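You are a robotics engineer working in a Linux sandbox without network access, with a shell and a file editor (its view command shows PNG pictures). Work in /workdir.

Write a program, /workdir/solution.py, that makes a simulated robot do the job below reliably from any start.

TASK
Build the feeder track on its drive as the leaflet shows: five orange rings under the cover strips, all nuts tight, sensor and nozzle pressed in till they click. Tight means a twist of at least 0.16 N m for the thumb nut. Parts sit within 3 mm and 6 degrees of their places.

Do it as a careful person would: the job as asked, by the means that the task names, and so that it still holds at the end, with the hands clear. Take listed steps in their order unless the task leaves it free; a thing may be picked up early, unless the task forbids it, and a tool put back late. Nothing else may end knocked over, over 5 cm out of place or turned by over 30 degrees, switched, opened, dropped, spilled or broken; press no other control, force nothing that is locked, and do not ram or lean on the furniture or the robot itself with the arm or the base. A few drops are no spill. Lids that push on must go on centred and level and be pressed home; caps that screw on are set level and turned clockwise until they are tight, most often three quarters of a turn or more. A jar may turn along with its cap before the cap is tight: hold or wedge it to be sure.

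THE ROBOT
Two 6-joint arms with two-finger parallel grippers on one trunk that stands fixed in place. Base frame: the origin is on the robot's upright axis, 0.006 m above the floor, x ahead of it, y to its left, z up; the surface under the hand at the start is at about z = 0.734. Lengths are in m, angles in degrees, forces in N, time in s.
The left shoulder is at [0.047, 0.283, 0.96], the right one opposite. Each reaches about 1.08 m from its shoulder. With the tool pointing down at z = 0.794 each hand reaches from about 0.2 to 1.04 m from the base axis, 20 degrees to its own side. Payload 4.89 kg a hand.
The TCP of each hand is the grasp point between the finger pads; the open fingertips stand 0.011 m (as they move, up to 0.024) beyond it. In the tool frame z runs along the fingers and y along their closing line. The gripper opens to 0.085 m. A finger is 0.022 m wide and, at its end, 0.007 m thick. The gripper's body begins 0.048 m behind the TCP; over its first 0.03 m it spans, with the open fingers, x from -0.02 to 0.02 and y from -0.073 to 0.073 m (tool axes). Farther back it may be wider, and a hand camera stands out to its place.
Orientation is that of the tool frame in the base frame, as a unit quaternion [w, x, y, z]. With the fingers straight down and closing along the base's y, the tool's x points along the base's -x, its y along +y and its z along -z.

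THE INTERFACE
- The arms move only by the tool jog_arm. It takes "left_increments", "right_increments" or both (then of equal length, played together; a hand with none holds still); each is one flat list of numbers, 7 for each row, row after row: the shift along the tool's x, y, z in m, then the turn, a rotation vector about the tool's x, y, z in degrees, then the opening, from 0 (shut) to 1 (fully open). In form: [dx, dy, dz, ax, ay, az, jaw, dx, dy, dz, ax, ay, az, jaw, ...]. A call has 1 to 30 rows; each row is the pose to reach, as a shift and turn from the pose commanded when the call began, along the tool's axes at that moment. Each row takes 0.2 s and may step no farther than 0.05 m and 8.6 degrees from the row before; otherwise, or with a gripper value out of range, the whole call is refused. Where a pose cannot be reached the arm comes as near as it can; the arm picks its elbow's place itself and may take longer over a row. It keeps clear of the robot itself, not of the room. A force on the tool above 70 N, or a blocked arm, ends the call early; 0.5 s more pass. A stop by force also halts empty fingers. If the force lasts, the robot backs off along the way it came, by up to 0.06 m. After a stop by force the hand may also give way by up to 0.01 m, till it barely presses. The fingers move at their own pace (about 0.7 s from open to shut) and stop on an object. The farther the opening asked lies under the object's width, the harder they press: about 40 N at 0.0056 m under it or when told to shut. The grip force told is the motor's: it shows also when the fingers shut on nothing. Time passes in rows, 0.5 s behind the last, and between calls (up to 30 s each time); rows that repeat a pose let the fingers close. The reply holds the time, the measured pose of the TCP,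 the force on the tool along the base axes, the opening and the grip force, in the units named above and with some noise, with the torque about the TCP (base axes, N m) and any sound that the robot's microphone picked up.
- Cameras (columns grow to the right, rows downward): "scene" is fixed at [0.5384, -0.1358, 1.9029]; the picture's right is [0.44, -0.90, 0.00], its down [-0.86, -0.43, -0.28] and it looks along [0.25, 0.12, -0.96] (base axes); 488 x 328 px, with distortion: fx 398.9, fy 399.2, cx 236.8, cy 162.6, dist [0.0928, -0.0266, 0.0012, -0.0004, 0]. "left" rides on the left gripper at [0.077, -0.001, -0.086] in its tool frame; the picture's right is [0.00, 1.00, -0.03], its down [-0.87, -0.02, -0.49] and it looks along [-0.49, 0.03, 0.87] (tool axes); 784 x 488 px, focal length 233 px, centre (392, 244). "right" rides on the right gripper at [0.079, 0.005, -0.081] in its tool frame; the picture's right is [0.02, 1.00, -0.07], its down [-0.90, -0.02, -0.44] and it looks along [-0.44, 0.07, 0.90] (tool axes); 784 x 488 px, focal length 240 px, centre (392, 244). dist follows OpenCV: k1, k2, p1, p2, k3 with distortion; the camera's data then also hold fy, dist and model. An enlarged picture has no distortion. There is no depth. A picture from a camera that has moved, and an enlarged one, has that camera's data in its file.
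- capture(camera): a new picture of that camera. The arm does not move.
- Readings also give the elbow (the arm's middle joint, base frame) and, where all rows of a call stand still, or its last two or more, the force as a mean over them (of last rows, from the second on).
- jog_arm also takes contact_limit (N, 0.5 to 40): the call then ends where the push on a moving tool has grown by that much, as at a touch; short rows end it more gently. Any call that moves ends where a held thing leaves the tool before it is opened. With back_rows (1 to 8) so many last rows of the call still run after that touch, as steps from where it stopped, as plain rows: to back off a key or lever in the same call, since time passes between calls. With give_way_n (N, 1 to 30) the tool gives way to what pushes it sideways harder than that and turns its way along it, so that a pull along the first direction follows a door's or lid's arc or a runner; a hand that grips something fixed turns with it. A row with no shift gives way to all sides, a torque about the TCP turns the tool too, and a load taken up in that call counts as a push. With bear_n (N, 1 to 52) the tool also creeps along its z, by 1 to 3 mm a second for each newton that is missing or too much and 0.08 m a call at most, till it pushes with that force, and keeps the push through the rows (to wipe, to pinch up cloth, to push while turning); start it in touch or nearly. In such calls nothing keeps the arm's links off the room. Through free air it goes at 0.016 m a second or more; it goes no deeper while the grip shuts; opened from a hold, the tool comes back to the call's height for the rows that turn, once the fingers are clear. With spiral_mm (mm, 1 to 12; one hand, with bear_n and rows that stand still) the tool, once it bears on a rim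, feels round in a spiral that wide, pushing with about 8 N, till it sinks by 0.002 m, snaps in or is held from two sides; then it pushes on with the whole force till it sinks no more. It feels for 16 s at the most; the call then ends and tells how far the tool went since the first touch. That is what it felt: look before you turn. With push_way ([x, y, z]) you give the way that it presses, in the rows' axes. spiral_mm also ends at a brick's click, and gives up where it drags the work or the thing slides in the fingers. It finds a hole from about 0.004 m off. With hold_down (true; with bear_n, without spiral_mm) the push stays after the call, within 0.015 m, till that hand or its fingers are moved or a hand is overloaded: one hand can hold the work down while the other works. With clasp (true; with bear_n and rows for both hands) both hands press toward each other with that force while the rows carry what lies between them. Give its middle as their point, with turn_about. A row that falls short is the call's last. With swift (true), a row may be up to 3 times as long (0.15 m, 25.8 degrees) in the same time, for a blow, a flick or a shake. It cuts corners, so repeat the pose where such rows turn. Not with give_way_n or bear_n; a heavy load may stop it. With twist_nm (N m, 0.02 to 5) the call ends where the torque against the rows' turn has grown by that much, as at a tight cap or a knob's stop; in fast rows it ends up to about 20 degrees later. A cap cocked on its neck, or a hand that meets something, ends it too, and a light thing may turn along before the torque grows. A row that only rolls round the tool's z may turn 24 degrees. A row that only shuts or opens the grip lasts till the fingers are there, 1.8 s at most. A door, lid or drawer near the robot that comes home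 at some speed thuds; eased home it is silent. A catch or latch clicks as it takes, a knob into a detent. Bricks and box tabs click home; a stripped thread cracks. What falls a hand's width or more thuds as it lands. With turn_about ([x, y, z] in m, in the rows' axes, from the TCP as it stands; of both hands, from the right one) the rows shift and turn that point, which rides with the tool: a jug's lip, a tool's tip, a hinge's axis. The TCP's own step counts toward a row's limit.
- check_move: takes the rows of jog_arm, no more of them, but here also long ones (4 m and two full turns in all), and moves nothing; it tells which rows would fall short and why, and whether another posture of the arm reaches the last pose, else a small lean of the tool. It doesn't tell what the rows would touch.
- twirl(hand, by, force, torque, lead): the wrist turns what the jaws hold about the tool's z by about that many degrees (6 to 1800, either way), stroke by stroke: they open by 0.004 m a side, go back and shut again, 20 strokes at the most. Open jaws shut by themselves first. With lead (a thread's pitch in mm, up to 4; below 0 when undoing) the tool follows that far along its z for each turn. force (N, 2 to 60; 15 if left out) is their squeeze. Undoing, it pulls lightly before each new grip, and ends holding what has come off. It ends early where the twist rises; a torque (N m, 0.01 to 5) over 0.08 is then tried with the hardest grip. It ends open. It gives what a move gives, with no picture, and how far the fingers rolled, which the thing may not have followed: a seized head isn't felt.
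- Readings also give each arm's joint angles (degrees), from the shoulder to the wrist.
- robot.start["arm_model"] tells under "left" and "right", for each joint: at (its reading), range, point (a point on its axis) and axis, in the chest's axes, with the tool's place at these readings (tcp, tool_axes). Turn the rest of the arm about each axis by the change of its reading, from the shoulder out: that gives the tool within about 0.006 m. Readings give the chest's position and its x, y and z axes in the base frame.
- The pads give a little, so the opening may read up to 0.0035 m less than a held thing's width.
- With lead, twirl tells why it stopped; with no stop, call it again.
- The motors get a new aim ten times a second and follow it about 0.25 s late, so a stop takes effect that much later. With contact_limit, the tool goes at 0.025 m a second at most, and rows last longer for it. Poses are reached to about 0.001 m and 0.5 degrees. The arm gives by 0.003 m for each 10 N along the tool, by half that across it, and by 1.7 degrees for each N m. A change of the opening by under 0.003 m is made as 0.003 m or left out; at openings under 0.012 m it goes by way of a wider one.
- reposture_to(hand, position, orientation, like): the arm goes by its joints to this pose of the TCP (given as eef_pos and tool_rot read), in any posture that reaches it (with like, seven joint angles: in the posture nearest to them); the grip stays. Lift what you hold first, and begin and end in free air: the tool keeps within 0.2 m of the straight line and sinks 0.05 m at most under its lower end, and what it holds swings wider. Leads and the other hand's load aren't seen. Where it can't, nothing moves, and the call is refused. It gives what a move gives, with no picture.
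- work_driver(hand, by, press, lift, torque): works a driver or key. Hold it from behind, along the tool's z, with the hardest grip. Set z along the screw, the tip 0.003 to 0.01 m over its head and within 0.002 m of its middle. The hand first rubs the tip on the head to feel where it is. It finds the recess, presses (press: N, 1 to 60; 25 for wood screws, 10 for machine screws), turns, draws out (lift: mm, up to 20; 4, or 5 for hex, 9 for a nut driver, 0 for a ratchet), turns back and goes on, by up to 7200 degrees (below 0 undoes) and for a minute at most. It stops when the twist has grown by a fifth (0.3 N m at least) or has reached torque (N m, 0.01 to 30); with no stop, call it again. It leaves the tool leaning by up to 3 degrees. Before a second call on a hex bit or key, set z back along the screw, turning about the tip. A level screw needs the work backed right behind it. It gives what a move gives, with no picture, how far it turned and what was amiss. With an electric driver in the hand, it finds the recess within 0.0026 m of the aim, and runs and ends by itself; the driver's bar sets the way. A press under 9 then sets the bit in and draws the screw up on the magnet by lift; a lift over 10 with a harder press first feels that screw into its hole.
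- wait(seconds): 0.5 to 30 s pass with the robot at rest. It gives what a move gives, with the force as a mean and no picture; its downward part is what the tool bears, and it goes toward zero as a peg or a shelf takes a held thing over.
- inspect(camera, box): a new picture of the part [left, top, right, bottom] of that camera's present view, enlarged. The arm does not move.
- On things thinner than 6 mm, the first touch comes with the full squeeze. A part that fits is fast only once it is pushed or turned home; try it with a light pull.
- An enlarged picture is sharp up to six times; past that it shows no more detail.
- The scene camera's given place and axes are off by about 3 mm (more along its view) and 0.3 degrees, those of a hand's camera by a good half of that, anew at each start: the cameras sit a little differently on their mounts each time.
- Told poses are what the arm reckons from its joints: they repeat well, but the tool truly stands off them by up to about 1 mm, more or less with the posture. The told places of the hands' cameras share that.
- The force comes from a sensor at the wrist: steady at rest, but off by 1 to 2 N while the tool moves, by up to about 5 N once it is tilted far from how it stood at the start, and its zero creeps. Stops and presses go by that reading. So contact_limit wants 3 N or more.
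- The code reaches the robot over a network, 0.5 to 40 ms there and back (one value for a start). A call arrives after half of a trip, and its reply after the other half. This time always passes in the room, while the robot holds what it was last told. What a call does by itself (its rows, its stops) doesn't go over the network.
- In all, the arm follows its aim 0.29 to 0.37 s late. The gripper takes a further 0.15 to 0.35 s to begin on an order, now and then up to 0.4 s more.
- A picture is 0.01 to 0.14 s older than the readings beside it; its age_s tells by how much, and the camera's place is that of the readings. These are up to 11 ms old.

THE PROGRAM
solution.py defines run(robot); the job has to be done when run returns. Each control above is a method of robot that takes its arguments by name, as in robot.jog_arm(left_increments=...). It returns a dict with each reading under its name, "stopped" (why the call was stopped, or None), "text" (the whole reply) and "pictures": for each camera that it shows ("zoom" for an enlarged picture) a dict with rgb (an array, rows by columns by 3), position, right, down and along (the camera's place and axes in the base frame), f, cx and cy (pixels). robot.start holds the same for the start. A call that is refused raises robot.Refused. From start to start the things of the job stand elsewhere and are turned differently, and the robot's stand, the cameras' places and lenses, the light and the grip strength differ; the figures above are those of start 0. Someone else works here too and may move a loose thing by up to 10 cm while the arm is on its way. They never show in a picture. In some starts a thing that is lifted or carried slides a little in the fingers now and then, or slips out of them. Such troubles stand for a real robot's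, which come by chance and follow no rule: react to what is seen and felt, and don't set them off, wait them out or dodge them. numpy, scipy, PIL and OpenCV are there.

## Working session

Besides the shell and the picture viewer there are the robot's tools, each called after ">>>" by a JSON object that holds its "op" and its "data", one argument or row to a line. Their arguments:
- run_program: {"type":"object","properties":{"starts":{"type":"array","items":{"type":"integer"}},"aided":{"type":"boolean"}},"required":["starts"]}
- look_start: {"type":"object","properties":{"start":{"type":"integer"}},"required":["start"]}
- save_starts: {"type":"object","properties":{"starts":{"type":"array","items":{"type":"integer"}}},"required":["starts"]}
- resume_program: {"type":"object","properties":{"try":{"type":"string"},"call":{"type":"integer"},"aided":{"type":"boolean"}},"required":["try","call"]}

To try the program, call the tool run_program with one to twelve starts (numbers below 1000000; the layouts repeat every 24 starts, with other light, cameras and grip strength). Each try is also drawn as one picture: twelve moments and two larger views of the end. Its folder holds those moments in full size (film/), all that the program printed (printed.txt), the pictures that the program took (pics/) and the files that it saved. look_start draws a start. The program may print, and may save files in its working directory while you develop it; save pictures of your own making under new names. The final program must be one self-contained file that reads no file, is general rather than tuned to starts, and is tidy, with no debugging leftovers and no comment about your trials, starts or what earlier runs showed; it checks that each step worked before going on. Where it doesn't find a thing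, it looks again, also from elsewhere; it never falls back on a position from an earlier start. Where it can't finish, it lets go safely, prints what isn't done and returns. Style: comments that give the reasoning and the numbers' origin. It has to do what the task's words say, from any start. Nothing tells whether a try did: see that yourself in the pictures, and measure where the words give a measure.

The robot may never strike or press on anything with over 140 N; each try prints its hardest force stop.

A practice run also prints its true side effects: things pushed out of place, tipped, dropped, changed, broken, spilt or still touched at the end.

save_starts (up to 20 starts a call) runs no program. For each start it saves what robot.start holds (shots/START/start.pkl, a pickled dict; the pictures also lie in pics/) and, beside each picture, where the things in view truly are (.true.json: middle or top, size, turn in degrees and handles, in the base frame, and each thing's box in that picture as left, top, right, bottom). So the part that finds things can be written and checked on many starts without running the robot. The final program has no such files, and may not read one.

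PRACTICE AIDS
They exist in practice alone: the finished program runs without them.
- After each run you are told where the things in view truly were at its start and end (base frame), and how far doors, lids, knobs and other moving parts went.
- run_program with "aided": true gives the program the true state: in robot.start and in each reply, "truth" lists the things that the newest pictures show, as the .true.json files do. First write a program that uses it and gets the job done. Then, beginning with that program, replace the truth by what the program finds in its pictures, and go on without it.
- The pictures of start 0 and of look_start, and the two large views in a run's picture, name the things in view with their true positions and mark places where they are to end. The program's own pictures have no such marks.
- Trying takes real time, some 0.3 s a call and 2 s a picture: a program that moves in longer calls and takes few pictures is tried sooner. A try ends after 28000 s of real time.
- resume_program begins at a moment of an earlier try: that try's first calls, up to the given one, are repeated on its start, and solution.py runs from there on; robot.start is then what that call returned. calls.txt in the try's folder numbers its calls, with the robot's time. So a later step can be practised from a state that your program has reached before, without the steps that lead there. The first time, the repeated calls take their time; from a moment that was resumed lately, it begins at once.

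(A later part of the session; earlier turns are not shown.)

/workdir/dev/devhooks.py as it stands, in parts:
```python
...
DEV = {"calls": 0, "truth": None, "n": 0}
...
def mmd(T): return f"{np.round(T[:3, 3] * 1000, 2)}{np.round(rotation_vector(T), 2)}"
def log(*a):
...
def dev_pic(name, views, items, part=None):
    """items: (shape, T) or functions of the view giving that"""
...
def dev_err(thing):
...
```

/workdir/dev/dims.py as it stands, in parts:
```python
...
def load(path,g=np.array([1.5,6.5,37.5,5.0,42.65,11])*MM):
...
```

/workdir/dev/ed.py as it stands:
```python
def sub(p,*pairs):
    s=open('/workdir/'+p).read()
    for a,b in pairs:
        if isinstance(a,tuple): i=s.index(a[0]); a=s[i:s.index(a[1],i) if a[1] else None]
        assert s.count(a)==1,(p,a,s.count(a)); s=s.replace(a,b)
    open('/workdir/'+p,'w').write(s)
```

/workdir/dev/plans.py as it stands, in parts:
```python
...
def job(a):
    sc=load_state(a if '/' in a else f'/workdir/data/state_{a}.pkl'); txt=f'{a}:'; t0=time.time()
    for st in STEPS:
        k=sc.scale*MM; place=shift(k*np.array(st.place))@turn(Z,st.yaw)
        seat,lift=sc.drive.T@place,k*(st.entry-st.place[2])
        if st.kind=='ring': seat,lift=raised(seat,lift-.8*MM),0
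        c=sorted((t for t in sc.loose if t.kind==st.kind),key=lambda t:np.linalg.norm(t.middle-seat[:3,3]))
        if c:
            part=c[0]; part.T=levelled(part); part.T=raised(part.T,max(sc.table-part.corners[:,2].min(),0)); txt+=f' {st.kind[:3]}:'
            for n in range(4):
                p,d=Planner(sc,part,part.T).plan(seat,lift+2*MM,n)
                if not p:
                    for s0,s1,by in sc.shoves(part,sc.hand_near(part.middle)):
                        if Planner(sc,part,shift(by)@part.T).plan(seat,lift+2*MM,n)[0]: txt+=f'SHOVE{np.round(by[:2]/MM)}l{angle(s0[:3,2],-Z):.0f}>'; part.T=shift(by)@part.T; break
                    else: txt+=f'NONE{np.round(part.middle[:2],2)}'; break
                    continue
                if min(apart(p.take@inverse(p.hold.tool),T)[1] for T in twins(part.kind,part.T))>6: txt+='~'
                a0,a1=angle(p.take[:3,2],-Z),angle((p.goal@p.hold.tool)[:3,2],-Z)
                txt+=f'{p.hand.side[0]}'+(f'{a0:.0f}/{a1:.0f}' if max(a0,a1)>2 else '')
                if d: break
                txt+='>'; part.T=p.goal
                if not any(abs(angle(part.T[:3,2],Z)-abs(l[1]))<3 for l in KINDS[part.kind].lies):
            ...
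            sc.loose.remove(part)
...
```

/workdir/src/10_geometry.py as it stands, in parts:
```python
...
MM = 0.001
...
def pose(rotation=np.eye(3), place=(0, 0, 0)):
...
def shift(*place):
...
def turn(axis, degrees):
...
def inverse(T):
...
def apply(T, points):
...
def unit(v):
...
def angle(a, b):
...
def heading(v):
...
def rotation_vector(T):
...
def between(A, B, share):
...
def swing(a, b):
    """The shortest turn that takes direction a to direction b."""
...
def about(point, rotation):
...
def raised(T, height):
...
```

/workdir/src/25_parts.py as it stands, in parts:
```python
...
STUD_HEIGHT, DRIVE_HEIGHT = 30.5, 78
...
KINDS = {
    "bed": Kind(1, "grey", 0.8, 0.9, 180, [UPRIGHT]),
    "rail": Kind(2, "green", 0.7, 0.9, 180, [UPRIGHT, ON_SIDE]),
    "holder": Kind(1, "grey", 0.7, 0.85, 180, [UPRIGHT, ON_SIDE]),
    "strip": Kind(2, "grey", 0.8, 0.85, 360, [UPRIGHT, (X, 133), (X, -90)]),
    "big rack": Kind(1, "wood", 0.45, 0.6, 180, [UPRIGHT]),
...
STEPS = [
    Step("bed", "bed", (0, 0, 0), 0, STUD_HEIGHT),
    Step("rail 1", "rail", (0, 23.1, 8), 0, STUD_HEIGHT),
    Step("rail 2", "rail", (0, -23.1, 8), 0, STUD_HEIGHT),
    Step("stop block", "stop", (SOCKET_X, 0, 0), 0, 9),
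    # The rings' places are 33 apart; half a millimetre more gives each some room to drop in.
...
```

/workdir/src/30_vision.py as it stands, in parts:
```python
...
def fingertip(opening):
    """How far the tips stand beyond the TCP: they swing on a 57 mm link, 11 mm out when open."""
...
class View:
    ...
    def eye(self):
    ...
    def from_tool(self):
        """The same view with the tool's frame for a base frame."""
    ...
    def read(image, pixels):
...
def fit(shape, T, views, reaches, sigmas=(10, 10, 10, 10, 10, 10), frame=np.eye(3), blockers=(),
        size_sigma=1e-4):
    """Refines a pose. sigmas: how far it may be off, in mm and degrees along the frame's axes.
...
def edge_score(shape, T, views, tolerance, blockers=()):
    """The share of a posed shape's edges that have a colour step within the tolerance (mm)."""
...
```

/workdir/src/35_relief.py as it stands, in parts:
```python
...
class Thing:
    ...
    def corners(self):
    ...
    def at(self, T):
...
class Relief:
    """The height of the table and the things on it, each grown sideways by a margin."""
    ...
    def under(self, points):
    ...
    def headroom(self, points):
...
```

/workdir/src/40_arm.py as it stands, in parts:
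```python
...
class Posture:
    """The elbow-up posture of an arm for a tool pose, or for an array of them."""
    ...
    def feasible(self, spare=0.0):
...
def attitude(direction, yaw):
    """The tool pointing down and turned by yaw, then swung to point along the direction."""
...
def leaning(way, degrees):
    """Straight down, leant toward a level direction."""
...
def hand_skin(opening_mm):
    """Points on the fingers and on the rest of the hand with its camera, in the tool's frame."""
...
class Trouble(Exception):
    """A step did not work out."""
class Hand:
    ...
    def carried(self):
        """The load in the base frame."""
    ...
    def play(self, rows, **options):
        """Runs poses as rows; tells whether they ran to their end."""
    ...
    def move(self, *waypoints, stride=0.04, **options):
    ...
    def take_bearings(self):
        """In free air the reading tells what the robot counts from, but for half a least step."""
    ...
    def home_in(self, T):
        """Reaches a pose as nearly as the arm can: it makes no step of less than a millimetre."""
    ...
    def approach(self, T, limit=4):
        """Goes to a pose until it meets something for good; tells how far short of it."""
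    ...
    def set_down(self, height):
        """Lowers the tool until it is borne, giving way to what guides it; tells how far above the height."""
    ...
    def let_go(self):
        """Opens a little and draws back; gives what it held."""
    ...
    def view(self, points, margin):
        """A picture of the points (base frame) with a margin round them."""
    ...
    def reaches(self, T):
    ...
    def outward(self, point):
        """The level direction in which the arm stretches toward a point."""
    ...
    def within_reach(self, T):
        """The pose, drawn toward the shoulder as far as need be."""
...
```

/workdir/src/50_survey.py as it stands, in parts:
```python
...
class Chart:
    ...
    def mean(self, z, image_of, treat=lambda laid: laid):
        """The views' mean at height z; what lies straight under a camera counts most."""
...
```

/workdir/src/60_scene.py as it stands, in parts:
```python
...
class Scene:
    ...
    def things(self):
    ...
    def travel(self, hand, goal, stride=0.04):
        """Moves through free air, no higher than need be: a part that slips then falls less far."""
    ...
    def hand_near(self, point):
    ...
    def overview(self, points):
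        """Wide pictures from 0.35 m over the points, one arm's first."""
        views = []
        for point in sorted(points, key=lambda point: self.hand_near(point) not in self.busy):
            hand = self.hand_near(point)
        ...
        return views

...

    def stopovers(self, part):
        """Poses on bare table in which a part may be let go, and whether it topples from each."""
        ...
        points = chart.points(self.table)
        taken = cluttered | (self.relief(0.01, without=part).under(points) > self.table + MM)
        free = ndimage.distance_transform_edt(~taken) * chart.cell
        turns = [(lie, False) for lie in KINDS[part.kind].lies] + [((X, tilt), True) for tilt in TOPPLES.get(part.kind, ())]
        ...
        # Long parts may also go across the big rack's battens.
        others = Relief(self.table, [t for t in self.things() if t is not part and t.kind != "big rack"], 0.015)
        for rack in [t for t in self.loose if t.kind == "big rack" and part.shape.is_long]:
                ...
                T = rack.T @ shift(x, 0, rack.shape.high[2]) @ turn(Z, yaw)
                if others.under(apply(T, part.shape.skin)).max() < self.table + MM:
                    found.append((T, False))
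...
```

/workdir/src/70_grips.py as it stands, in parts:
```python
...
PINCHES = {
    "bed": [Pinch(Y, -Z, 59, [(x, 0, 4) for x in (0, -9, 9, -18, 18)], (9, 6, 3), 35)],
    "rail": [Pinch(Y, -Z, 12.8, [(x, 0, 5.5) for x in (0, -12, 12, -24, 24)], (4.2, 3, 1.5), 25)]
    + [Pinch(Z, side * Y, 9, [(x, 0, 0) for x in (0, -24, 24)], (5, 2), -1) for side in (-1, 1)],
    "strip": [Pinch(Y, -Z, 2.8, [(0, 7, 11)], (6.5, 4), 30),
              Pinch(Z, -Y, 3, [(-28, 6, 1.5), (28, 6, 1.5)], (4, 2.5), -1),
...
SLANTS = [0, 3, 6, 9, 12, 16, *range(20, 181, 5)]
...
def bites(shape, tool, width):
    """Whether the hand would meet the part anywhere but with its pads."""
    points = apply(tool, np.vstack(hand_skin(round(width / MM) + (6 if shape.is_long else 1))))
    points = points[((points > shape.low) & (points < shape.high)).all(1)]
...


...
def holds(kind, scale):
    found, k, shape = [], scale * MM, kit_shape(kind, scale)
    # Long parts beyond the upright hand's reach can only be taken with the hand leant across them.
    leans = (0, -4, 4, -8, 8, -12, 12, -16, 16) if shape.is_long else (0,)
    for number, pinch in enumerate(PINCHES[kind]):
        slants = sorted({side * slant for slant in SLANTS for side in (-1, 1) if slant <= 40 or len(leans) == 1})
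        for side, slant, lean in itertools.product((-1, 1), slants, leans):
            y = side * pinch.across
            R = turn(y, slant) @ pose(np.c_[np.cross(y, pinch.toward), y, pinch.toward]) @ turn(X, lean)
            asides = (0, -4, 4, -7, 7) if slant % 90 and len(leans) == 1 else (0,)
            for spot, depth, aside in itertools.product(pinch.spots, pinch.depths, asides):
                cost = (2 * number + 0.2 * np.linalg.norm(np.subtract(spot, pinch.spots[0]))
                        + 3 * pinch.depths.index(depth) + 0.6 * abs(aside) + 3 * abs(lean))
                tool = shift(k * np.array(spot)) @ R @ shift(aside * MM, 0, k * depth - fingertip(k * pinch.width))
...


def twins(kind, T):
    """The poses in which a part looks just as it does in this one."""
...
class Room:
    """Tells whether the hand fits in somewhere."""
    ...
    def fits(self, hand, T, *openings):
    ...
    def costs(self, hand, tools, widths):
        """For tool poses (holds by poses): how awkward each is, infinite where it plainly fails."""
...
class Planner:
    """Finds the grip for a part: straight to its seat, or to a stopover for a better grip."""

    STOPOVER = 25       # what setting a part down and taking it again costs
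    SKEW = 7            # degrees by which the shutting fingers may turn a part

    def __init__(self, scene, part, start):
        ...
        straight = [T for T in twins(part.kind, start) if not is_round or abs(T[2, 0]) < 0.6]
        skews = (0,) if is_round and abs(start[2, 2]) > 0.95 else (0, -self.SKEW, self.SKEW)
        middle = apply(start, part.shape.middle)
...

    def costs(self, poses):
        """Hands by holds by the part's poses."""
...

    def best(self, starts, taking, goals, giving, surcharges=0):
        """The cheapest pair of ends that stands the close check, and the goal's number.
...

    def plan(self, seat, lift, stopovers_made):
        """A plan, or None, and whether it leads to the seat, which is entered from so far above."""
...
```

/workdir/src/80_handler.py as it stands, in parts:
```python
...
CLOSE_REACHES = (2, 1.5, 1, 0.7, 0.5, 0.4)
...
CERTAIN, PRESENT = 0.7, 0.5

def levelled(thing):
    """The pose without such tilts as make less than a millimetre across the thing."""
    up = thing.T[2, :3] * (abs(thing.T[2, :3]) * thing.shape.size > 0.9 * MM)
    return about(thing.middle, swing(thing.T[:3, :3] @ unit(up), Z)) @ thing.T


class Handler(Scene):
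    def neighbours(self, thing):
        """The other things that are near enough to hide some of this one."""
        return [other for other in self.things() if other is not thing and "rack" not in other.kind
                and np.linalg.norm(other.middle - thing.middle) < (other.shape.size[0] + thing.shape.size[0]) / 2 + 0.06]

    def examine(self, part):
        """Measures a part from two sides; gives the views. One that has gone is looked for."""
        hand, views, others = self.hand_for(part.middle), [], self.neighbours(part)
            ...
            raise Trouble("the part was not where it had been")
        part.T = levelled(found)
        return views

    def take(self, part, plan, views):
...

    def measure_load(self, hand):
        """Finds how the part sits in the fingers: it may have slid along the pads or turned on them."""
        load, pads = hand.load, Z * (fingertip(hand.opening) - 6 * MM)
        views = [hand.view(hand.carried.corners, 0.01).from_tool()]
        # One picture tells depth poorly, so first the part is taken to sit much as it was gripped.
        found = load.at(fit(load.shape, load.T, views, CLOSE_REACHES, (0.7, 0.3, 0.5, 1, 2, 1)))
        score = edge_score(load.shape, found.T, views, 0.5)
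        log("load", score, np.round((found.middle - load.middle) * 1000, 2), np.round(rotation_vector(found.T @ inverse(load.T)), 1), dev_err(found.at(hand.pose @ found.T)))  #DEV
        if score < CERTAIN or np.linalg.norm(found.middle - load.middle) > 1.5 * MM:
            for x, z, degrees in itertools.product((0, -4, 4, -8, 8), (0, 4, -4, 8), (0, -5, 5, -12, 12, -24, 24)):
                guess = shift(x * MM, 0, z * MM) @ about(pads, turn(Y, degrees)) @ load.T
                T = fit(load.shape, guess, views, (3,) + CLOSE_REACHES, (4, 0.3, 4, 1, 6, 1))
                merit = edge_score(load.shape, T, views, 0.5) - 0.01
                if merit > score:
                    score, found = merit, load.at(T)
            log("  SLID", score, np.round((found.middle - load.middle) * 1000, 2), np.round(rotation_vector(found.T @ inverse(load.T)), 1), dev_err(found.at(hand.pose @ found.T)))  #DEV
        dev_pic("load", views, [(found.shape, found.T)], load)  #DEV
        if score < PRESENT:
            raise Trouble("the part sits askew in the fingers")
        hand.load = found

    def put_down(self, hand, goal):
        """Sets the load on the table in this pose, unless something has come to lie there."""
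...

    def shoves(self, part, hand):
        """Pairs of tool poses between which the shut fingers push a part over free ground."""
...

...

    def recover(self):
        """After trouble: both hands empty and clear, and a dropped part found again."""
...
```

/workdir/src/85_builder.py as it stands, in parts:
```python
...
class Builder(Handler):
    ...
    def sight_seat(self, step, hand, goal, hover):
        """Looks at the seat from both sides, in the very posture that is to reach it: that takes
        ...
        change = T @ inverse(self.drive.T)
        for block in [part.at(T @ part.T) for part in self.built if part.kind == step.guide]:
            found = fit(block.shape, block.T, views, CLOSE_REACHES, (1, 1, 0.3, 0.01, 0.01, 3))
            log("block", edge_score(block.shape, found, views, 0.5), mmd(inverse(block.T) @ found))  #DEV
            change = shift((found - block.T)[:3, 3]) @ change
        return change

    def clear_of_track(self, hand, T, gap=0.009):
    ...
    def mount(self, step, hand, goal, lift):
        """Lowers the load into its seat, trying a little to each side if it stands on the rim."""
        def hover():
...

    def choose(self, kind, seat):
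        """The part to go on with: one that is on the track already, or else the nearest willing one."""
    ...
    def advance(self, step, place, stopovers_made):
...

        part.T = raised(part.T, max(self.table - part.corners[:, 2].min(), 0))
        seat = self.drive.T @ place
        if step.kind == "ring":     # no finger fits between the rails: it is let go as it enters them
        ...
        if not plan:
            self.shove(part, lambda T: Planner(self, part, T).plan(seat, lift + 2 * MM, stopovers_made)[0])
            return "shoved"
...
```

```bash
cd /workdir && cat > dev/lg <<'EOF'
#!/bin/bash
# dev/lg run from to [grep]
awk -v a=$2 -v b=$3 '{n=substr($1,2)+0; if(n>=a&&n<=b){$2="";print}}' /workdir/runs/$1/log.txt | grep -E "${4:-.}" | sed 's/\[ /[/g' | cut -c2-150
EOF
chmod +x dev/lg; dev/lg 021_start8 146 175 "grip|load|SLID|down|lower"; echo; dev/lg 021_start8 259 346 "plan|grip|load|SLID|down|lower|track"; echo; dev/lg 021_start8 460 536 "plan|load|SLID|lower|track"; echo;  dev/lg 021_start8 817 882 "plan|load|SLID|lower|track|block|press|touch"; tail -1 runs/021_start8/log.txt
```

```text
152  gripped 0.0003 0.0196 0.0194 [0. 1. -0.4] [-0.15 0.22 0.06][-0.07 0.01 -0.06]
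159  load 0.8121 [0.06 0. 0.08] [-0. 0.6 0.1] err [0.2 -0.3 0.3] tilt 0
162  down 3.538 [-0.1 -0.2 0.4] True
163  down 3.538 [0.2 0.1 0.8] True
163  lowered 0.0035 [-0.07 0.16 3.54] [0.2 0.5 0.6] [0. 0. -0.03]
165  load 0.513 [-1.22 0.02 -0.33] [0.1 2.3 0. ] err [0.8 -0.4 5.2] tilt 0
165  SLID 0.8195 [-0.41 -0. 5.25] [0.1 0.4 -0.1] err [1.9 -0.1 -0.3] tilt 0
168  down 4.6152 [-0.8 -0.5 -0.3] True
169  down -1.1848 [0.4 -0.5 2.4] False
170  down -1.1848 [-0.2 -1.2 7.5] False
170  lowered -0.0012 [0.12 0.27 -1.18] [0.8 -0.2 7.6] [-0.04 0.2 0.02]

259  plan left True 13.3385 9.0 8.9992
264  gripped 0.0004 0.0315 0.0312 [0. -0.5 -0.4] [0.04 -0.4 -0.29][-0.22 0.12 -0.05]
269  track 0.5573 [0.42 0.7 -0.39][0. 0. 0.21]
271  load 0.6919 [-0.27 -0. -0.04] [0. 0.8 0. ] err [0.3 0.7 0.8] tilt 1
271  SLID 0.693 [-1.2 -0.05 1.16] [-0.2 -0.6 0. ] err [0.5 -0.4 -0.2] tilt 1
273  lowered 0.0013 [0.35 0.74 0.94] [-0.7 -0.8 1.4] [0.07 -0.08 0.02]
280  plan left True 8.1436 7.4719 3.0008
287  gripped 0.0006 0.0304 0.0312 [0.6 0.6 0.5] [0.37 -0.23 -0.68][0.03 -0.15 -0.02]
292  track 0.5919 [0.15 0.7 -0.38][0. -0. 0.2]
294  load 0.6555 [-0.01 0.04 0.03] [-0.1 -1.9 -0. ] err [0.3 1.1 1.7] tilt 6
294  SLID 0.6822 [-1.13 -0.01 1.76] [-0.1 -7.2 -0. ] err [0.5 0.1 -0.1] tilt 6
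296  lowered 0.0006 [-0.01 0.44 -0.38] [0.7 0.9 0.3] [-0.13 0.06 0.02]
308  plan right False 27.6004 0.0 0.0
313  gripped 0.0001 0.0315 0.0312 [-0.2 -0.4 -0.1] [-0.11 -0.09 -0.03][0.08 -0.24 0.09]
315  load 0.6328 [0.03 -0.01 0.1 ] [-0.1 0.6 0. ] err [0.3 -0. 0.4] tilt 0
315  SLID 0.6354 [-1.26 0.01 1.69] [-0.1 -1.3 0. ] err [0.3 1.3 -1.2] tilt 0
317  put down 0.0005 [764. -40. 734.31][0. 0. 0.]
323  plan left True 2.6003 0.0 0.001
331  gripped 0.0005 0.0315 0.0312 [0.6 0.3 0.6] [0.04 -0.07 0.36][0. 0. 0.15]
336  track 0.6526 [0.4 0.4 0.23][-0. -0. -0.17]
338  load 0.7863 [-0.12 0.01 -0.06] [-0.1 0.2 0. ] err [0.6 0.8 0.6] tilt 0
340  lowered 0.001 [-0.26 0.34 0.91] [0.7 -0.1 1.5] [0.03 0.1 0.01]
346  plan left False 62.2002 5.0976 12.0

460  plan left True 0.0007 0.0 0.001
470  track 0.6624 [0.08 0.37 -0.17][-0. 0. 0.02]
472  load 0.7358 [0.54 0.02 0.2 ] [-0. -2.1 -0.1] err [0.6 1.2 3.8] tilt 0
477  lowered 0.0031 [0.19 0.5 3.11] [0.7 -0.2 0.4] [-0.03 0.07 0. ]
479  load 0.7423 [-0.1 0.01 0.06] [-0. -0.9 0. ] err [0.5 1.6 2.8] tilt 1
484  lowered 0.0028 [0.12 -0.02 2.77] [1.2 -0.1 1. ] [0.02 0.16 0.01]
486  load 0.7298 [-0.12 -0.14 0.05] [0.2 -0.6 -0.1] err [0.2 0.8 2.7] tilt 0
492  lowered 0.0026 [0.62 1.42 2.64] [0.9 0.1 1.2] [0.01 0.13 0.01]
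494  load 0.7439 [0. 0.05 0.06] [-0.1 -0.6 0.2] err [-0.2 0.4 3.2] tilt 0
498  lowered 0.0026 [-0.57 0.08 2.6 ] [1.1 -0.6 1.3] [0.1 0.13 0.02]
500  load 0.7405 [-0.06 0.02 0.04] [-0. -0.4 -0. ] err [0.3 1.2 3.1] tilt 0
504  lowered 0.0026 [0.95 0.21 2.56] [1.6 0.3 1.2] [-0.11 0.09 0.02]
514  plan left True 0.0004 0.0 0.001
525  track 0.8377 [-0.11 0.27 0.22][-0. -0. -0.09]
527  load 0.7297 [0.02 0.08 0.01] [-0.1 -0.6 -0.1] err [-0.1 1.3 1.6] tilt 0
532  lowered 0.0001 [0.44 0.43 0.12] [-0.1 -1. 3.9] [0.14 0.04 -0.02]

817  plan left True 74.9723 40.5966 54.9992
827  track 0.7196 [1.08 0.92 0.25][0. 0. 0.21]
827  block 0.6583 [0.6 0.84 -0.01][0. -0. -1.5]
829  load 0.8585 [-0.07 -0.18 -0.08] [0.3 1.3 -0.4] err [0.6 0.8 1.4] tilt 2
833  lowered 0.0139 [-0.47 -0.32 13.89] [-2. -4.5 -1.3] [-0.06 -0.17 0.38]
835  load 0.8389 [0.02 -0.03 -0.15] [0.2 0.6 -0.3] err [0.5 1.3 0.9] tilt 3
841  lowered 0.0139 [-0.47 0.66 13.92] [-1.7 -4.4 -1.5] [0.04 -0.13 0.38]
843  load 0.849 [0.14 0.03 -0.01] [0.1 0.7 -0.1] err [0.6 1.6 0.9] tilt 4
850  lowered 0.0137 [-0.67 0.13 13.72] [-1.4 -4.5 -0.9] [0.01 -0.11 0.34]
852  load 0.8377 [0.08 0.04 -0.08] [-0. 0.4 0. ] err [0.7 1.4 1.3] tilt 5
859  lowered 0.0138 [-0.7 0.22 13.75] [-1. -4.5 -0.4] [0.02 -0.11 0.34]
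861  load 0.8541 [-0. -0.05 -0.08] [0.1 -0.3 -0.1] err [0.4 1.5 0.9] tilt 5
869  lowered 0.0097 [-0.85 0.63 9.66] [-1.6 -4.8 -1.9] [0.03 -0.11 0.35]
879  touch [0.6695 0.1966 0.0767]
880  press 15 [1.1695 -0.3034 -3.7233] [-0.2 -2.3 15. ]
881  press 28 [1.5695 -0.4034 -5.8233] [-0.1 -3. 27.1]
882  press 40 [1.6695 -1.1034 -10.3233] [-3.6 -3.6 39.1]
[957 1544s] END
```

```bash
cd /workdir/runs/021_start8 && ls d0165* d027* d028* d047* d048* d083* d0955*; python3 ../../dev/mont.py /tmp/a.png 2 0.8 d0165_load* d0271_load* leaflet.jpg ../021_start3/leaflet.jpg
```

```text
d0165_load_stop.jpg
d0271_load_ring.jpg
d0280_exam_ring.jpg
d0282_hover_ring.jpg
d0470_guide.jpg
d0472_load_strip.jpg
d0479_load_strip.jpg
d0486_load_strip.jpg
d0835_load_nozzle.jpg
d0955_exam_sensor.jpg
```

View /tmp/a.png

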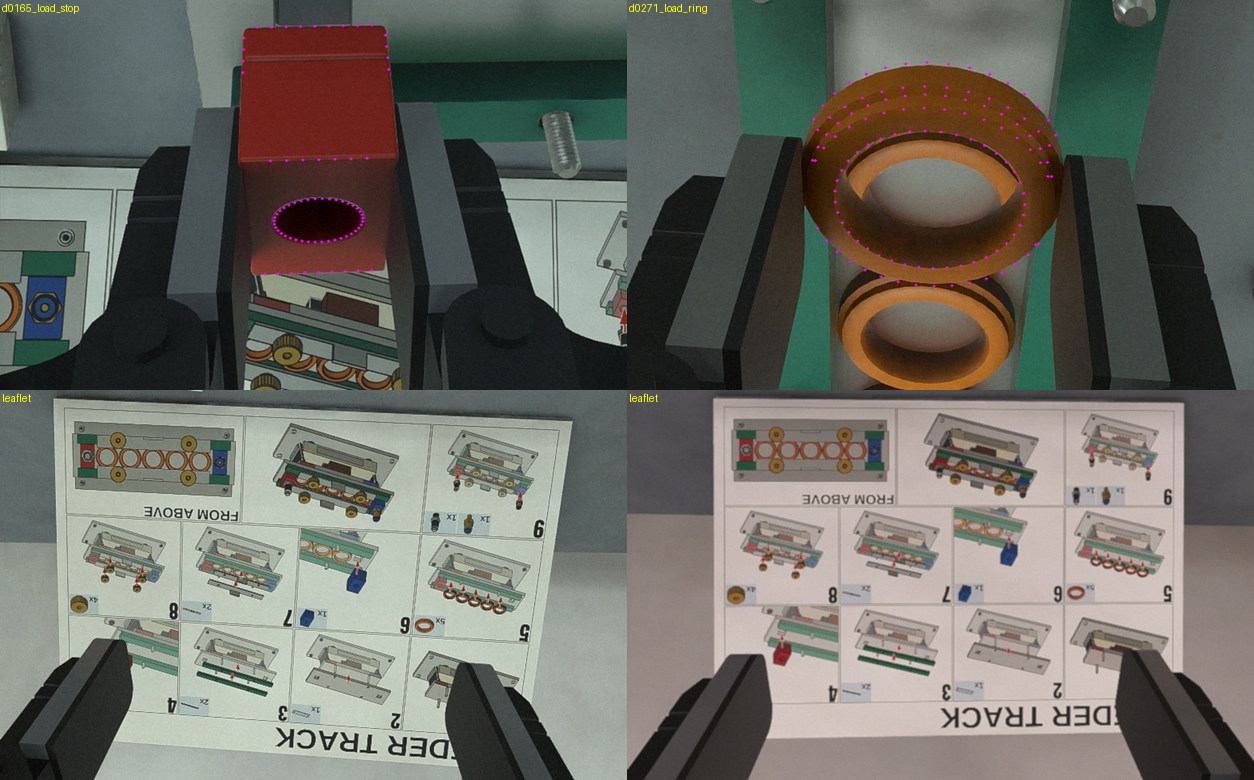

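```bash
cd /workdir/runs/021_start8 && python3 - <<'EOF'
import cv2,numpy as np,glob
r=lambda p: cv2.imread(glob.glob(p)[0])
rows=[r('d0817_exam*'),r('d0827_guide*'),np.hstack([r('d0829_load*'),r('d0861_load*')])]
w=min(x.shape[1] for x in rows)
cv2.imwrite('/tmp/a.png',cv2.resize(np.vstack([x[:,:w] for x in rows]),None,fx=.85,fy=.85,interpolation=cv2.INTER_AREA))
EOF
grep -E "^(16[0-4]) " replies.txt | sed 's/; right_tool_rot[^;]*//; s/; right joints.*z of: [^;]*//' | cut -c1-330
```

```text
160 jog_arm {} | time: 319.5; right_eef_pos: [0.8072, 0.1764, 0.8662]; right_contact_force: [-0.1, 0.5, 0.2]; right_moment: [-0.04, 0.07, -0.04]; right_grip_width: 0.0196; right_finger_force: 45.9
161 jog_arm {'contact_limit': 4} | time: 321.4; right_eef_pos: [0.8076, 0.1769, 0.8572]; right_contact_force: [0.0, 0.4, -0.2]; right_moment: [-0.04, 0.05, -0.03]; right_grip_width: 0.0196; right_finger_force: 45.7
162 jog_arm {'contact_limit': 6} | time: 323.5; right_eef_pos: [0.8077, 0.177, 0.8508]; right_contact_force: [-0.1, 0.2, 0.2]; right_moment: [0.01, -0.02, -0.02]; right_grip_width: 0.0196; right_finger_force: 45.6; stopped in row 8 (right hand): the force on the tool changed by as much as was asked; the commanded pose now lies o
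163 jog_arm {'contact_limit': 6} | time: 325.0; right_eef_pos: [0.8076, 0.1769, 0.8508]; right_contact_force: [0.2, 0.5, 0.6]; right_moment: [0.0, 0.0, -0.03]; right_grip_width: 0.0196; right_finger_force: 45.9; stopped in row 5 (right hand): the force on the tool changed by as much as was asked; the commanded pose now lies on t
164 jog_arm {} | time: 327.1; right_eef_pos: [0.8075, 0.177, 0.869]; right_contact_force: [-0.3, 0.4, -0.6]; right_moment: [-0.02, -0.02, -0.04]; right_grip_width: 0.0196; right_finger_force: 45.6
```

View /tmp/a.png

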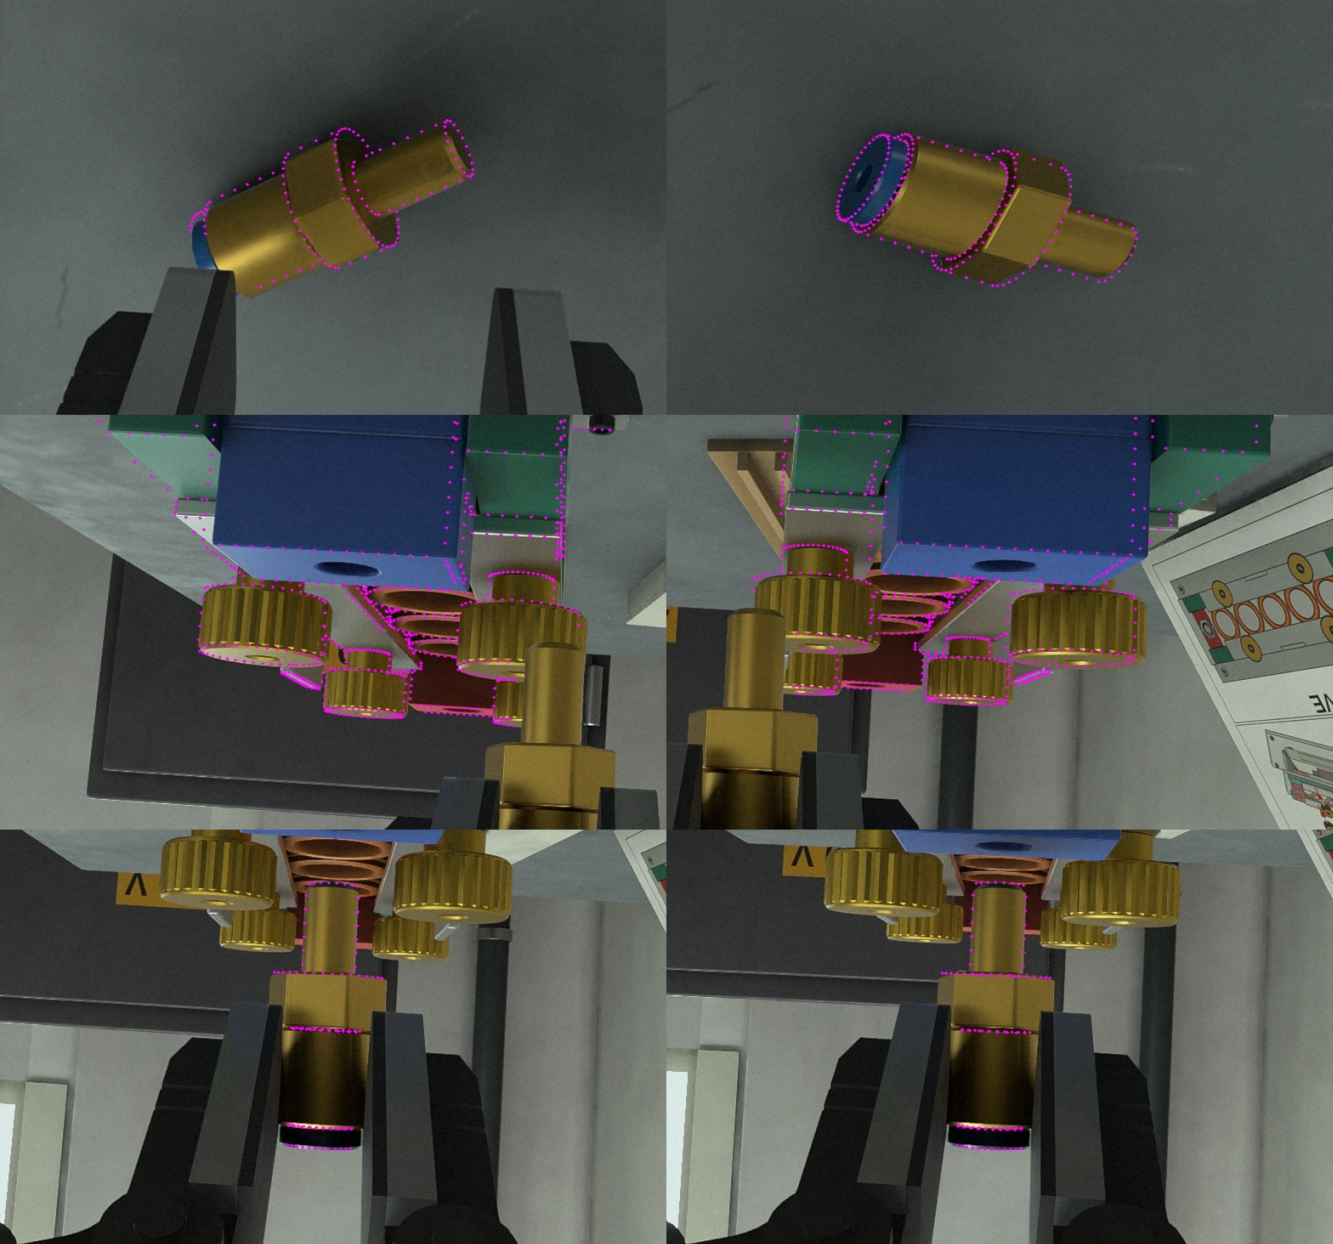

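```bash
cd /workdir && python3 - <<'EOF'
exec(open('/workdir/dev/ed.py').read())
sub('src/60_scene.py',
 ('def stopovers(self, part):','def stopovers(self, part, kept_free=()):'),
 ('''        taken = cluttered | (self.relief(0.01, without=part).under(points) > self.table + MM)
''','''        others = [thing for thing in (*self.things(), self.leaflet, *kept_free) if thing is not part]
        taken = cluttered | (Relief(self.table, others, 0.01).under(points) > self.table + MM)
'''),
 ('''others = Relief(self.table, [t for t in self.things() if t is not part and t.kind != "big rack"], 0.015)''','''relief = Relief(self.table, [thing for thing in others if thing.kind != "big rack"], 0.015)'''),
 ('if others.under(','if relief.under('))
sub('src/70_grips.py',
 (('    # Long parts beyond the upright','            for spot, depth'),'''    for number, pinch in enumerate(PINCHES[kind]):
        slants = sorted({side * slant for slant in SLANTS for side in (-1, 1) if slant <= 40 or not shape.is_long})
        for side, slant in itertools.product((-1, 1), slants):
            y = side * pinch.across
            R = turn(y, slant) @ pose(np.c_[np.cross(y, pinch.toward), y, pinch.toward])
            asides = (0, -4, 4, -7, 7) if slant % 90 and not shape.is_long else (0,)
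'''),(' + 3 * abs(lean))',')'),
 ("round(width / MM) + (6 if shape.is_long else 1)","round(width / MM) + 1"),
 ('''    SKEW = 7            # degrees by which the shutting fingers may turn a part
''',''),
 (('        skews = (0,) if','    def costs(self, poses)'),'''        # At a price, the shutting fingers may turn a part a little, or roll a long one.
        nudges = [(0, np.eye(4))]
        if not is_round or abs(start[2, 2]) < 0.95:
            nudges += [(30, turn(Z, degrees)) for degrees in (-7, 7) if part.kind != "bed"]
        if part.shape.is_long:
            nudges += [(3 * abs(degrees), turn(start[:3, 0], degrees)) for degrees in (-4, 4, -8, 8, -13, 13)
                       if abs(degrees) < 5 or part.kind != "bed"]
        middle = apply(start, part.shape.middle)
        self.starts = [about(middle, nudge) @ T for _, nudge in nudges for T in straight]
        self.taking = self.costs(self.starts) + np.repeat([price for price, _ in nudges], len(straight))

'''),
 ('''    def plan(self, seat''','''    def aside(self, kept_free):
        """A plan, or None, that only takes the part out of the way."""
        stops = [T for T, topples in zip(*self.scene.stopovers(self.part, kept_free))
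                 if topples or angle(T[2, :3], self.part.T[2, :3]) < 20 or T[2, 2] > 0.99]
        return self.best(self.starts, self.taking, stops, self.costs(stops))[0] if stops else None

    def plan(self, seat'''))
sub('src/80_handler.py',
 (('def levelled(thing):','class Handler'),'''def levelled(thing):
    """The pose, or that of a way to lie on level ground if it is within 1.3 mm of it across the thing."""
    up = thing.T[2, :3]
    for lie in KINDS[thing.kind].lies:
        ideals = np.array([T[2, :3] for T in twins(thing.kind, turn(*lie))])
        ideal = ideals[(ideals @ up).argmax()]
        if not KINDS[thing.kind].period:
            ideal = np.r_[unit(up[:2]) * np.linalg.norm(ideal[:2]), ideal[2]]
        if np.ptp(thing.shape.corners @ (ideal - up)) < 1.3 * MM:
            return about(thing.middle, swing(thing.T[:3, :3] @ ideal, Z)) @ thing.T
    return thing.T


'''),
 (('        load, pads = hand.load','        dev_pic("load"'),'''        load, pads = hand.load, Z * (fingertip(hand.opening) - 6 * MM)
        views = [hand.view(hand.carried.corners, 0.01).from_tool()]
        down = unit(-hand.pose[2, :3] * [1, 0, 1])
        frame = np.c_[np.cross(Y, down), Y, down]
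        # One picture tells depth poorly, so each freer reading has to suit it clearly better:
        # as gripped, slid downward, or slid and turned anyhow.
        matches = []
        for handicap, sigmas, slides in (
                (0, (0.5, 0.3, 0.5, 1, 1, 1), [(0, 0, 0)]),
                (0.02, (0.5, 0.3, 4, 1, 1, 1), [(0, z, 0) for z in (0, 3, 6, 9, 12, -3)]),
                (0.06, (3, 0.3, 4, 3, 6, 3), itertools.product((0, -4, 4), (0, 4, 8), (0, -4, 4, -10, 10, -20, 20)))):
            for x, z, degrees in slides:
                guess = shift(frame @ [x * MM, 0, z * MM]) @ about(pads, turn(Y, degrees)) @ load.T
                T = fit(load.shape, guess, views, CLOSE_REACHES, sigmas, frame)
                matches.append((edge_score(load.shape, T, views, 0.5) - handicap, load.at(T)))
        score, found = max(matches, key=lambda match: match[0])
        log("load" if found is matches[0][1] else "load SLID", score, matches[0][0], np.round(frame.T @ (found.middle - load.middle) * 1000, 2), np.round(rotation_vector(found.T @ inverse(load.T)), 1), dev_err(found.at(hand.pose @ found.T)))  #DEV
'''),
 ('''        if score < PRESENT:
            raise Trouble("the part sits askew in the fingers")
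        hand.load = found
''','''        if score < 0.9 * PRESENT:
            raise Trouble("the part sits askew in the fingers")
        has_slid = found is not matches[0][1]
        if has_slid or refine:
            hand.load = found
        return has_slid
'''),
 ('''    def measure_load(self, hand):
        """Finds how the part sits in the fingers: it may have slid along the pads or turned on them."""''','''    def measure_load(self, hand, refine=False):
        """Finds how the part sits in the fingers; tells whether it has slid or turned in them."""'''),
 (('    def shoves(self, part, hand):','    def recover(self)'),'''    def shove_poses(self, part, hand, by):
        """The tool poses between which the shut fingers push a part by so much, or None."""
        room, crowded, way = Room(self, part), Room(self), unit(by)
        skin, centre = apply(part.T, part.shape.skin), apply(part.T, part.shape.centroid)
        if any(room.fine.headroom(skin + share * by) < -4 * MM for share in np.linspace(0.15, 1, 18)):
            return None
        behind = centre + (((skin - centre) @ way).min() - 4 * MM) * way
        for lean, yaw in itertools.product(range(0, 51, 10), range(0, 360, 90)):
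            R = attitude(leaning(hand.outward(centre), lean), heading(way) + yaw)
            tips = apply(R, hand_skin(0)[0])
            tips = tips[tips[:, 2] < tips[:, 2].min() + max(np.ptp(skin[:, 2]) - 2 * MM, MM)]
            front = tips[tips @ way > (tips @ way).max() - 2 * MM].mean(0)
            start = shift(*(behind - front)[:2], 0) @ R
            tips = apply(start, hand_skin(0)[0])
            low = max(skin[:, 2].min() - tips[:, 2].min(), *(-room.fine.headroom(tips + d) for d in (0, by / 2, by)))
            path = [shift(share * (by + 4 * MM * way)) @ raised(start, low + 1.5 * MM) for share in np.linspace(0, 1, 8)]
            if (tips[:, 2].min() + low < centre[2] and crowded.fits(hand, path[0], 0)
                    and all(room.fits(hand, T, 0) for T in path) and hand.reaches(raised(path[0], 0.03))):
                return path[0], path[-1]
        return None

    def shoves(self, part, plan_from):
        """Shoves (cost, hand, shift, tool poses, parts in the way) after which there is a plan."""
        is_round, hand = not KINDS[part.kind].period, self.hand_near(part.middle)
        stands_round = is_round and abs(part.T[2, 2]) > 0.95
        axis = part.T[:3, 2 if is_round and not stands_round else abs(part.T[2, :3]).argmin()]
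        ways = [turn(Z, heading(axis) + degrees)[:3, 0] for degrees in range(0, 360, 45 if stands_round else 90)]
        for distance, way in itertools.product((0.02, 0.05, 0.09), ways):
            by, scene = distance * way, copy.copy(self)
            lane = Relief(self.table, [part.at(shift(share * by) @ part.T) for share in np.linspace(0.2, 1, 9)], 0.013)
            in_way = [other for other in self.loose if other.kind in PINCHES and other is not part
                      and lane.under(apply(other.T, other.shape.skin)).max() > self.table + MM]
            scene.loose = [thing for thing in self.loose if thing not in in_way]
            poses = apply(inverse(self.table_edge), part.middle + by)[1] > 0.03 and scene.shove_poses(part, hand, by)
            plan = poses and plan_from(scene, shift(by) @ part.T)
            if plan:
                lengthwise = part.shape.is_long * abs(by @ axis)     # which may tip it off its rack
                yield plan.cost + 10 * len(in_way) + 50 * distance + 500 * lengthwise, hand, by, poses, in_way

    def shove(self, part, plan_from):
        """Pushes a part that no grip gets at to where one does, or first takes another out of its way."""
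        for _, hand, by, (start, end), in_way in sorted(self.shoves(part, plan_from), key=lambda shove: shove[0]):
            log("shove", part.kind, by, angle(start[:3, 2], -Z), [t.kind for t in in_way])  #DEV
            lane = [part.at(shift(share * by) @ part.T) for share in np.linspace(0, 1.2, 9)]
            if in_way and not all(Planner(self, other, other.T).aside(lane) for other in in_way):
                continue
            for other in in_way:
                views = self.examine(other)
                plan = Planner(self, other, other.T).aside(lane)
                if not plan:
                    raise Trouble("another part is in the way")
                self.take(other, plan, views)
                self.measure_load(plan.hand)
                self.put_down(plan.hand, plan.goal)
            if in_way:
                return
            hand.jaw = 0
            self.travel(hand, hand.within_reach(raised(start, np.ptp(part.corners[:, 2]) + 0.02)))
            hand.take_bearings()
            if hand.approach(start) > 3 * MM:
                raise Trouble("the fingers do not get behind the part")
            short = hand.approach(raised(end, hand.pose[2, 3] - start[2, 3]), limit=8)
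            part.T = shift(by - short * unit(by)) @ part.T
            hand.move(hand.within_reach(shift(-3 * MM * unit(by)) @ hand.aim))
            hand.let_go()
            return
        raise Trouble("no hand can get at the part")

'''),
 ('''        part.T = levelled(found)
''','''        part.T = levelled(found)
        part.T = raised(part.T, max(self.table - part.corners[:, 2].min(), 0))
'''))
sub('src/85_builder.py',
 ('''        part.T = raised(part.T, max(self.table - part.corners[:, 2].min(), 0))
''',''),
 ('self.shove(part, lambda T: Planner(self, part, T)','self.shove(part, lambda scene, T: Planner(scene, part, T)'),
 ('''        views = []
        for side in sorted((-1, 1)''','''        # The camera of a steeply leant hand would see the seat edge-on.
        hover = raised(hover, max(entry[0, 2] + 0.065 - apply(hover, hand.mount[:3, 3])[2], 0))
        views = []
        for side in sorted((-1, 1)'''),
 (('        for block in [part.at(T @ part.T)','            change = shift('),'''        seen = [part.at(T @ part.T) for part in self.built]
        for block in [part for part in seen if part.kind == step.guide]:    # it has play in its socket
            others = [part for part in seen if part is not block]
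            found = fit(block.shape, block.T, views, CLOSE_REACHES, (1, 1, 0.3, 0.01, 0.01, 3), blockers=others)
            log("block", edge_score(block.shape, found, views, 0.5, others), mmd(inverse(block.T) @ found))  #DEV
'''),
 (('        """Lowers the load into its seat','    def choose('),'''        """Lowers the load into its seat. If it stands on the rim, the likeliest other spot is tried."""
        def hover():
            return self.clear_of_track(hand, raised(goal @ inverse(hand.load.T), lift + 0.011))

        def catch(distance):        # chamfers and play take up 0.8 mm at a bore, twice that at a stud
            return np.exp(-(distance / (1.5 if step.entry == STUD_HEIGHT else 0.8)) ** 4)

        goal = self.sight_seat(step, hand, goal, hover()) @ goal
        self.travel(hand, hover())
        self.measure_load(hand, refine=True)
        for other in self.hands:
            other.sounds.clear()
        # Offsets in mm, along the pads and across them; the first is the camera's weak direction.
        across = unit(hand.pose[:3, 1] * [1, 1, 0])
        axes, spots = np.array([np.cross(across, Z), across]), np.mgrid[-3:3.1:0.25, -3:3.1:0.25].reshape(2, -1).T
        chance = prior = np.exp(-0.5 * np.square(spots / [1.1, 0.7]).sum(1))
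        catches, relief = catch(np.linalg.norm(spots - spots[:, None], axis=-1)), self.relief(0)
        for _ in range(5 if step.entry == STUD_HEIGHT else 10):
            aim = goal @ inverse(hand.load.T)
            tool = shift(MM * spots[(catches @ chance).argmax()] @ axes) @ aim
            if (not Posture(hand.side, tool).feasible(-3 * MM)
                    or relief.headroom(apply(aim, np.vstack(hand_skin(round(hand.opening / MM))))) < -2 * MM):
                raise Trouble("the part has slid too far in the fingers")
            over = self.clear_of_track(hand, raised(tool, lift + 0.004), 0.004)
            hand.home_in(over)
            if step.kind == "ring":
                above = self.enter_channel(hand, tool)
            else:
                hand.approach(raised(tool, lift + MM))
                above = hand.set_down(tool[2, 3])
            log("lowered", above / MM, np.round(axes @ (hand.pose - aim)[:3, 3] * 1000, 2), hand.force)  #DEV
            # Once its guides hold it, a part drops the rest of the way or is screwed or pressed down.
            if above < (lift - 3 * MM if step.kind == "nut" or step.guide else np.clip(lift - 4 * MM, 3 * MM, 7 * MM)):
                self.loose.append(hand.let_go().at(goal if step.kind != "nut" and not step.guide else raised(goal, above)))
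                return
            chance = chance * (1 - 0.9 * catch(np.linalg.norm(spots - axes @ (hand.pose - aim)[:3, 3] / MM, axis=1)))
            hand.move(hand.within_reach(raised(hand.aim, over[2, 3] - hand.pose[2, 3] + 0.003)), stride=0.005)
            if self.measure_load(hand):
                chance = prior
        self.failures.append(tool)
        raise Trouble("the part does not go down into its seat")

    def enter_channel(self, hand, tool):
        """Lowers a ring onto the rails and rubs it across them, so that it slips in between."""
        hand.approach(raised(tool, -4 * MM))
        above = hand.pose[2, 3] - tool[2, 3]
        if above > -2 * MM:
            low, across = raised(tool, above - 1.2 * MM), self.drive.T[:3, 1] * MM
            hand.play([shift(y * across) @ low for y in (0, 0, 2.2, 2.2, 0, -2.2, -2.2, 0, 0)])
            log("  rubbed", above / MM, np.round(self.drive.T[:3, :3].T @ (hand.pose - tool)[:3, 3] / MM, 1), hand.force)  #DEV
        return above

'''))
sub('dev/plans.py',(("                    for s0,s1,by in","                    continue"),'''                    for c,h,by,(s0,s1),way in sorted(sc.shoves(part,lambda s,T:Planner(s,part,T).plan(seat,lift+2*MM,n)[0]),key=lambda o:o[0]):
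                        lane=[part.at(shift(share*by)@part.T) for share in np.linspace(0,1.2,9)]
                        for o in way:
                            q=Planner(sc,o,o.T).aside(lane); txt+=f'(move {o.kind} {q and np.round(q.goal[:3,3],2)})'
                            if q: o.T=q.goal
                        txt+=f'SHOVE{np.round(by[:2]/MM)}l{angle(s0[:3,2],-Z):.0f}>'; part.T=shift(by)@part.T; break
                    else: txt+=f'NONE{np.round(part.middle[:2],2)}'; break
'''),("))>6: txt","))>3 and KINDS[part.kind].period: txt"),("for st in STEPS:","for st in STEPS[len(sc.built):]:"))
EOF
timeout 570 python3 dev/plans.py runs/021_start3/state_0060.pkl runs/021_start3/state_0077.pkl 27 28 35 33 | sed 's/rin:[lr] //g'
```

```text
runs/021_start3/state_0060.pkl: bed:(move rail [0.83 0.09 0.76])(move rail [ 0.7  -0.23  0.75])SHOVE[-89.  10.]l30>r25/25 rai:r rai:r3/3 sto:r air:r str:~r20/20 str:r nut:r12/12 nut:r nut:r nut:r noz:r>l53/40 sen:r49/45 13s
runs/021_start3/state_0077.pkl: bed:NONE[ 0.98 -0.01] rai:l6/6>r rai:r16/16 sto:r air:r str:~r20/20 str:r nut:r12/12 nut:r nut:r nut:r noz:r>l53/40 sen:r49/45 12s
27: bed:(move rail [0.81 0.09 0.76])(move rail [ 0.69 -0.22  0.75])SHOVE[-89.  10.]l30>r25/25 rai:r rai:r sto:r air:r str:~r16/16 str:r nut:r12/12 nut:r nut:r nut:r noz:r>r53/40 sen:r51/35 12s
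28: bed:(move rail None)(move rail None)SHOVE[-90.  -5.]l20>(move rail None)(move rail None)SHOVE[-20.  -1.]l0>(move rail None)(move rail None)SHOVE[-20.  -1.]l0>l rai:l rai:l sto:r air:r6/6 str:r str:l6/0 nut:r nut:r nut:r nut:r noz:r53/40 sen:r54/40 13s
35: bed:~l20/20 rai:l13/12 rai:l sto:r rin:r3/3 air:r6/6 str:l19/20 str:l nut:r nut:r6/6 nut:r nut:r16/16 noz:r15/12>r53/40 sen:r49/45 11s
33: bed:l rai:l16/16 rai:l2/0 sto:r rin:r6/6 air:l str:r3/3 str:l nut:r6/6 nut:r20/20 nut:r nut:r12/12 noz:r53/40 sen:r54/40 10s
```

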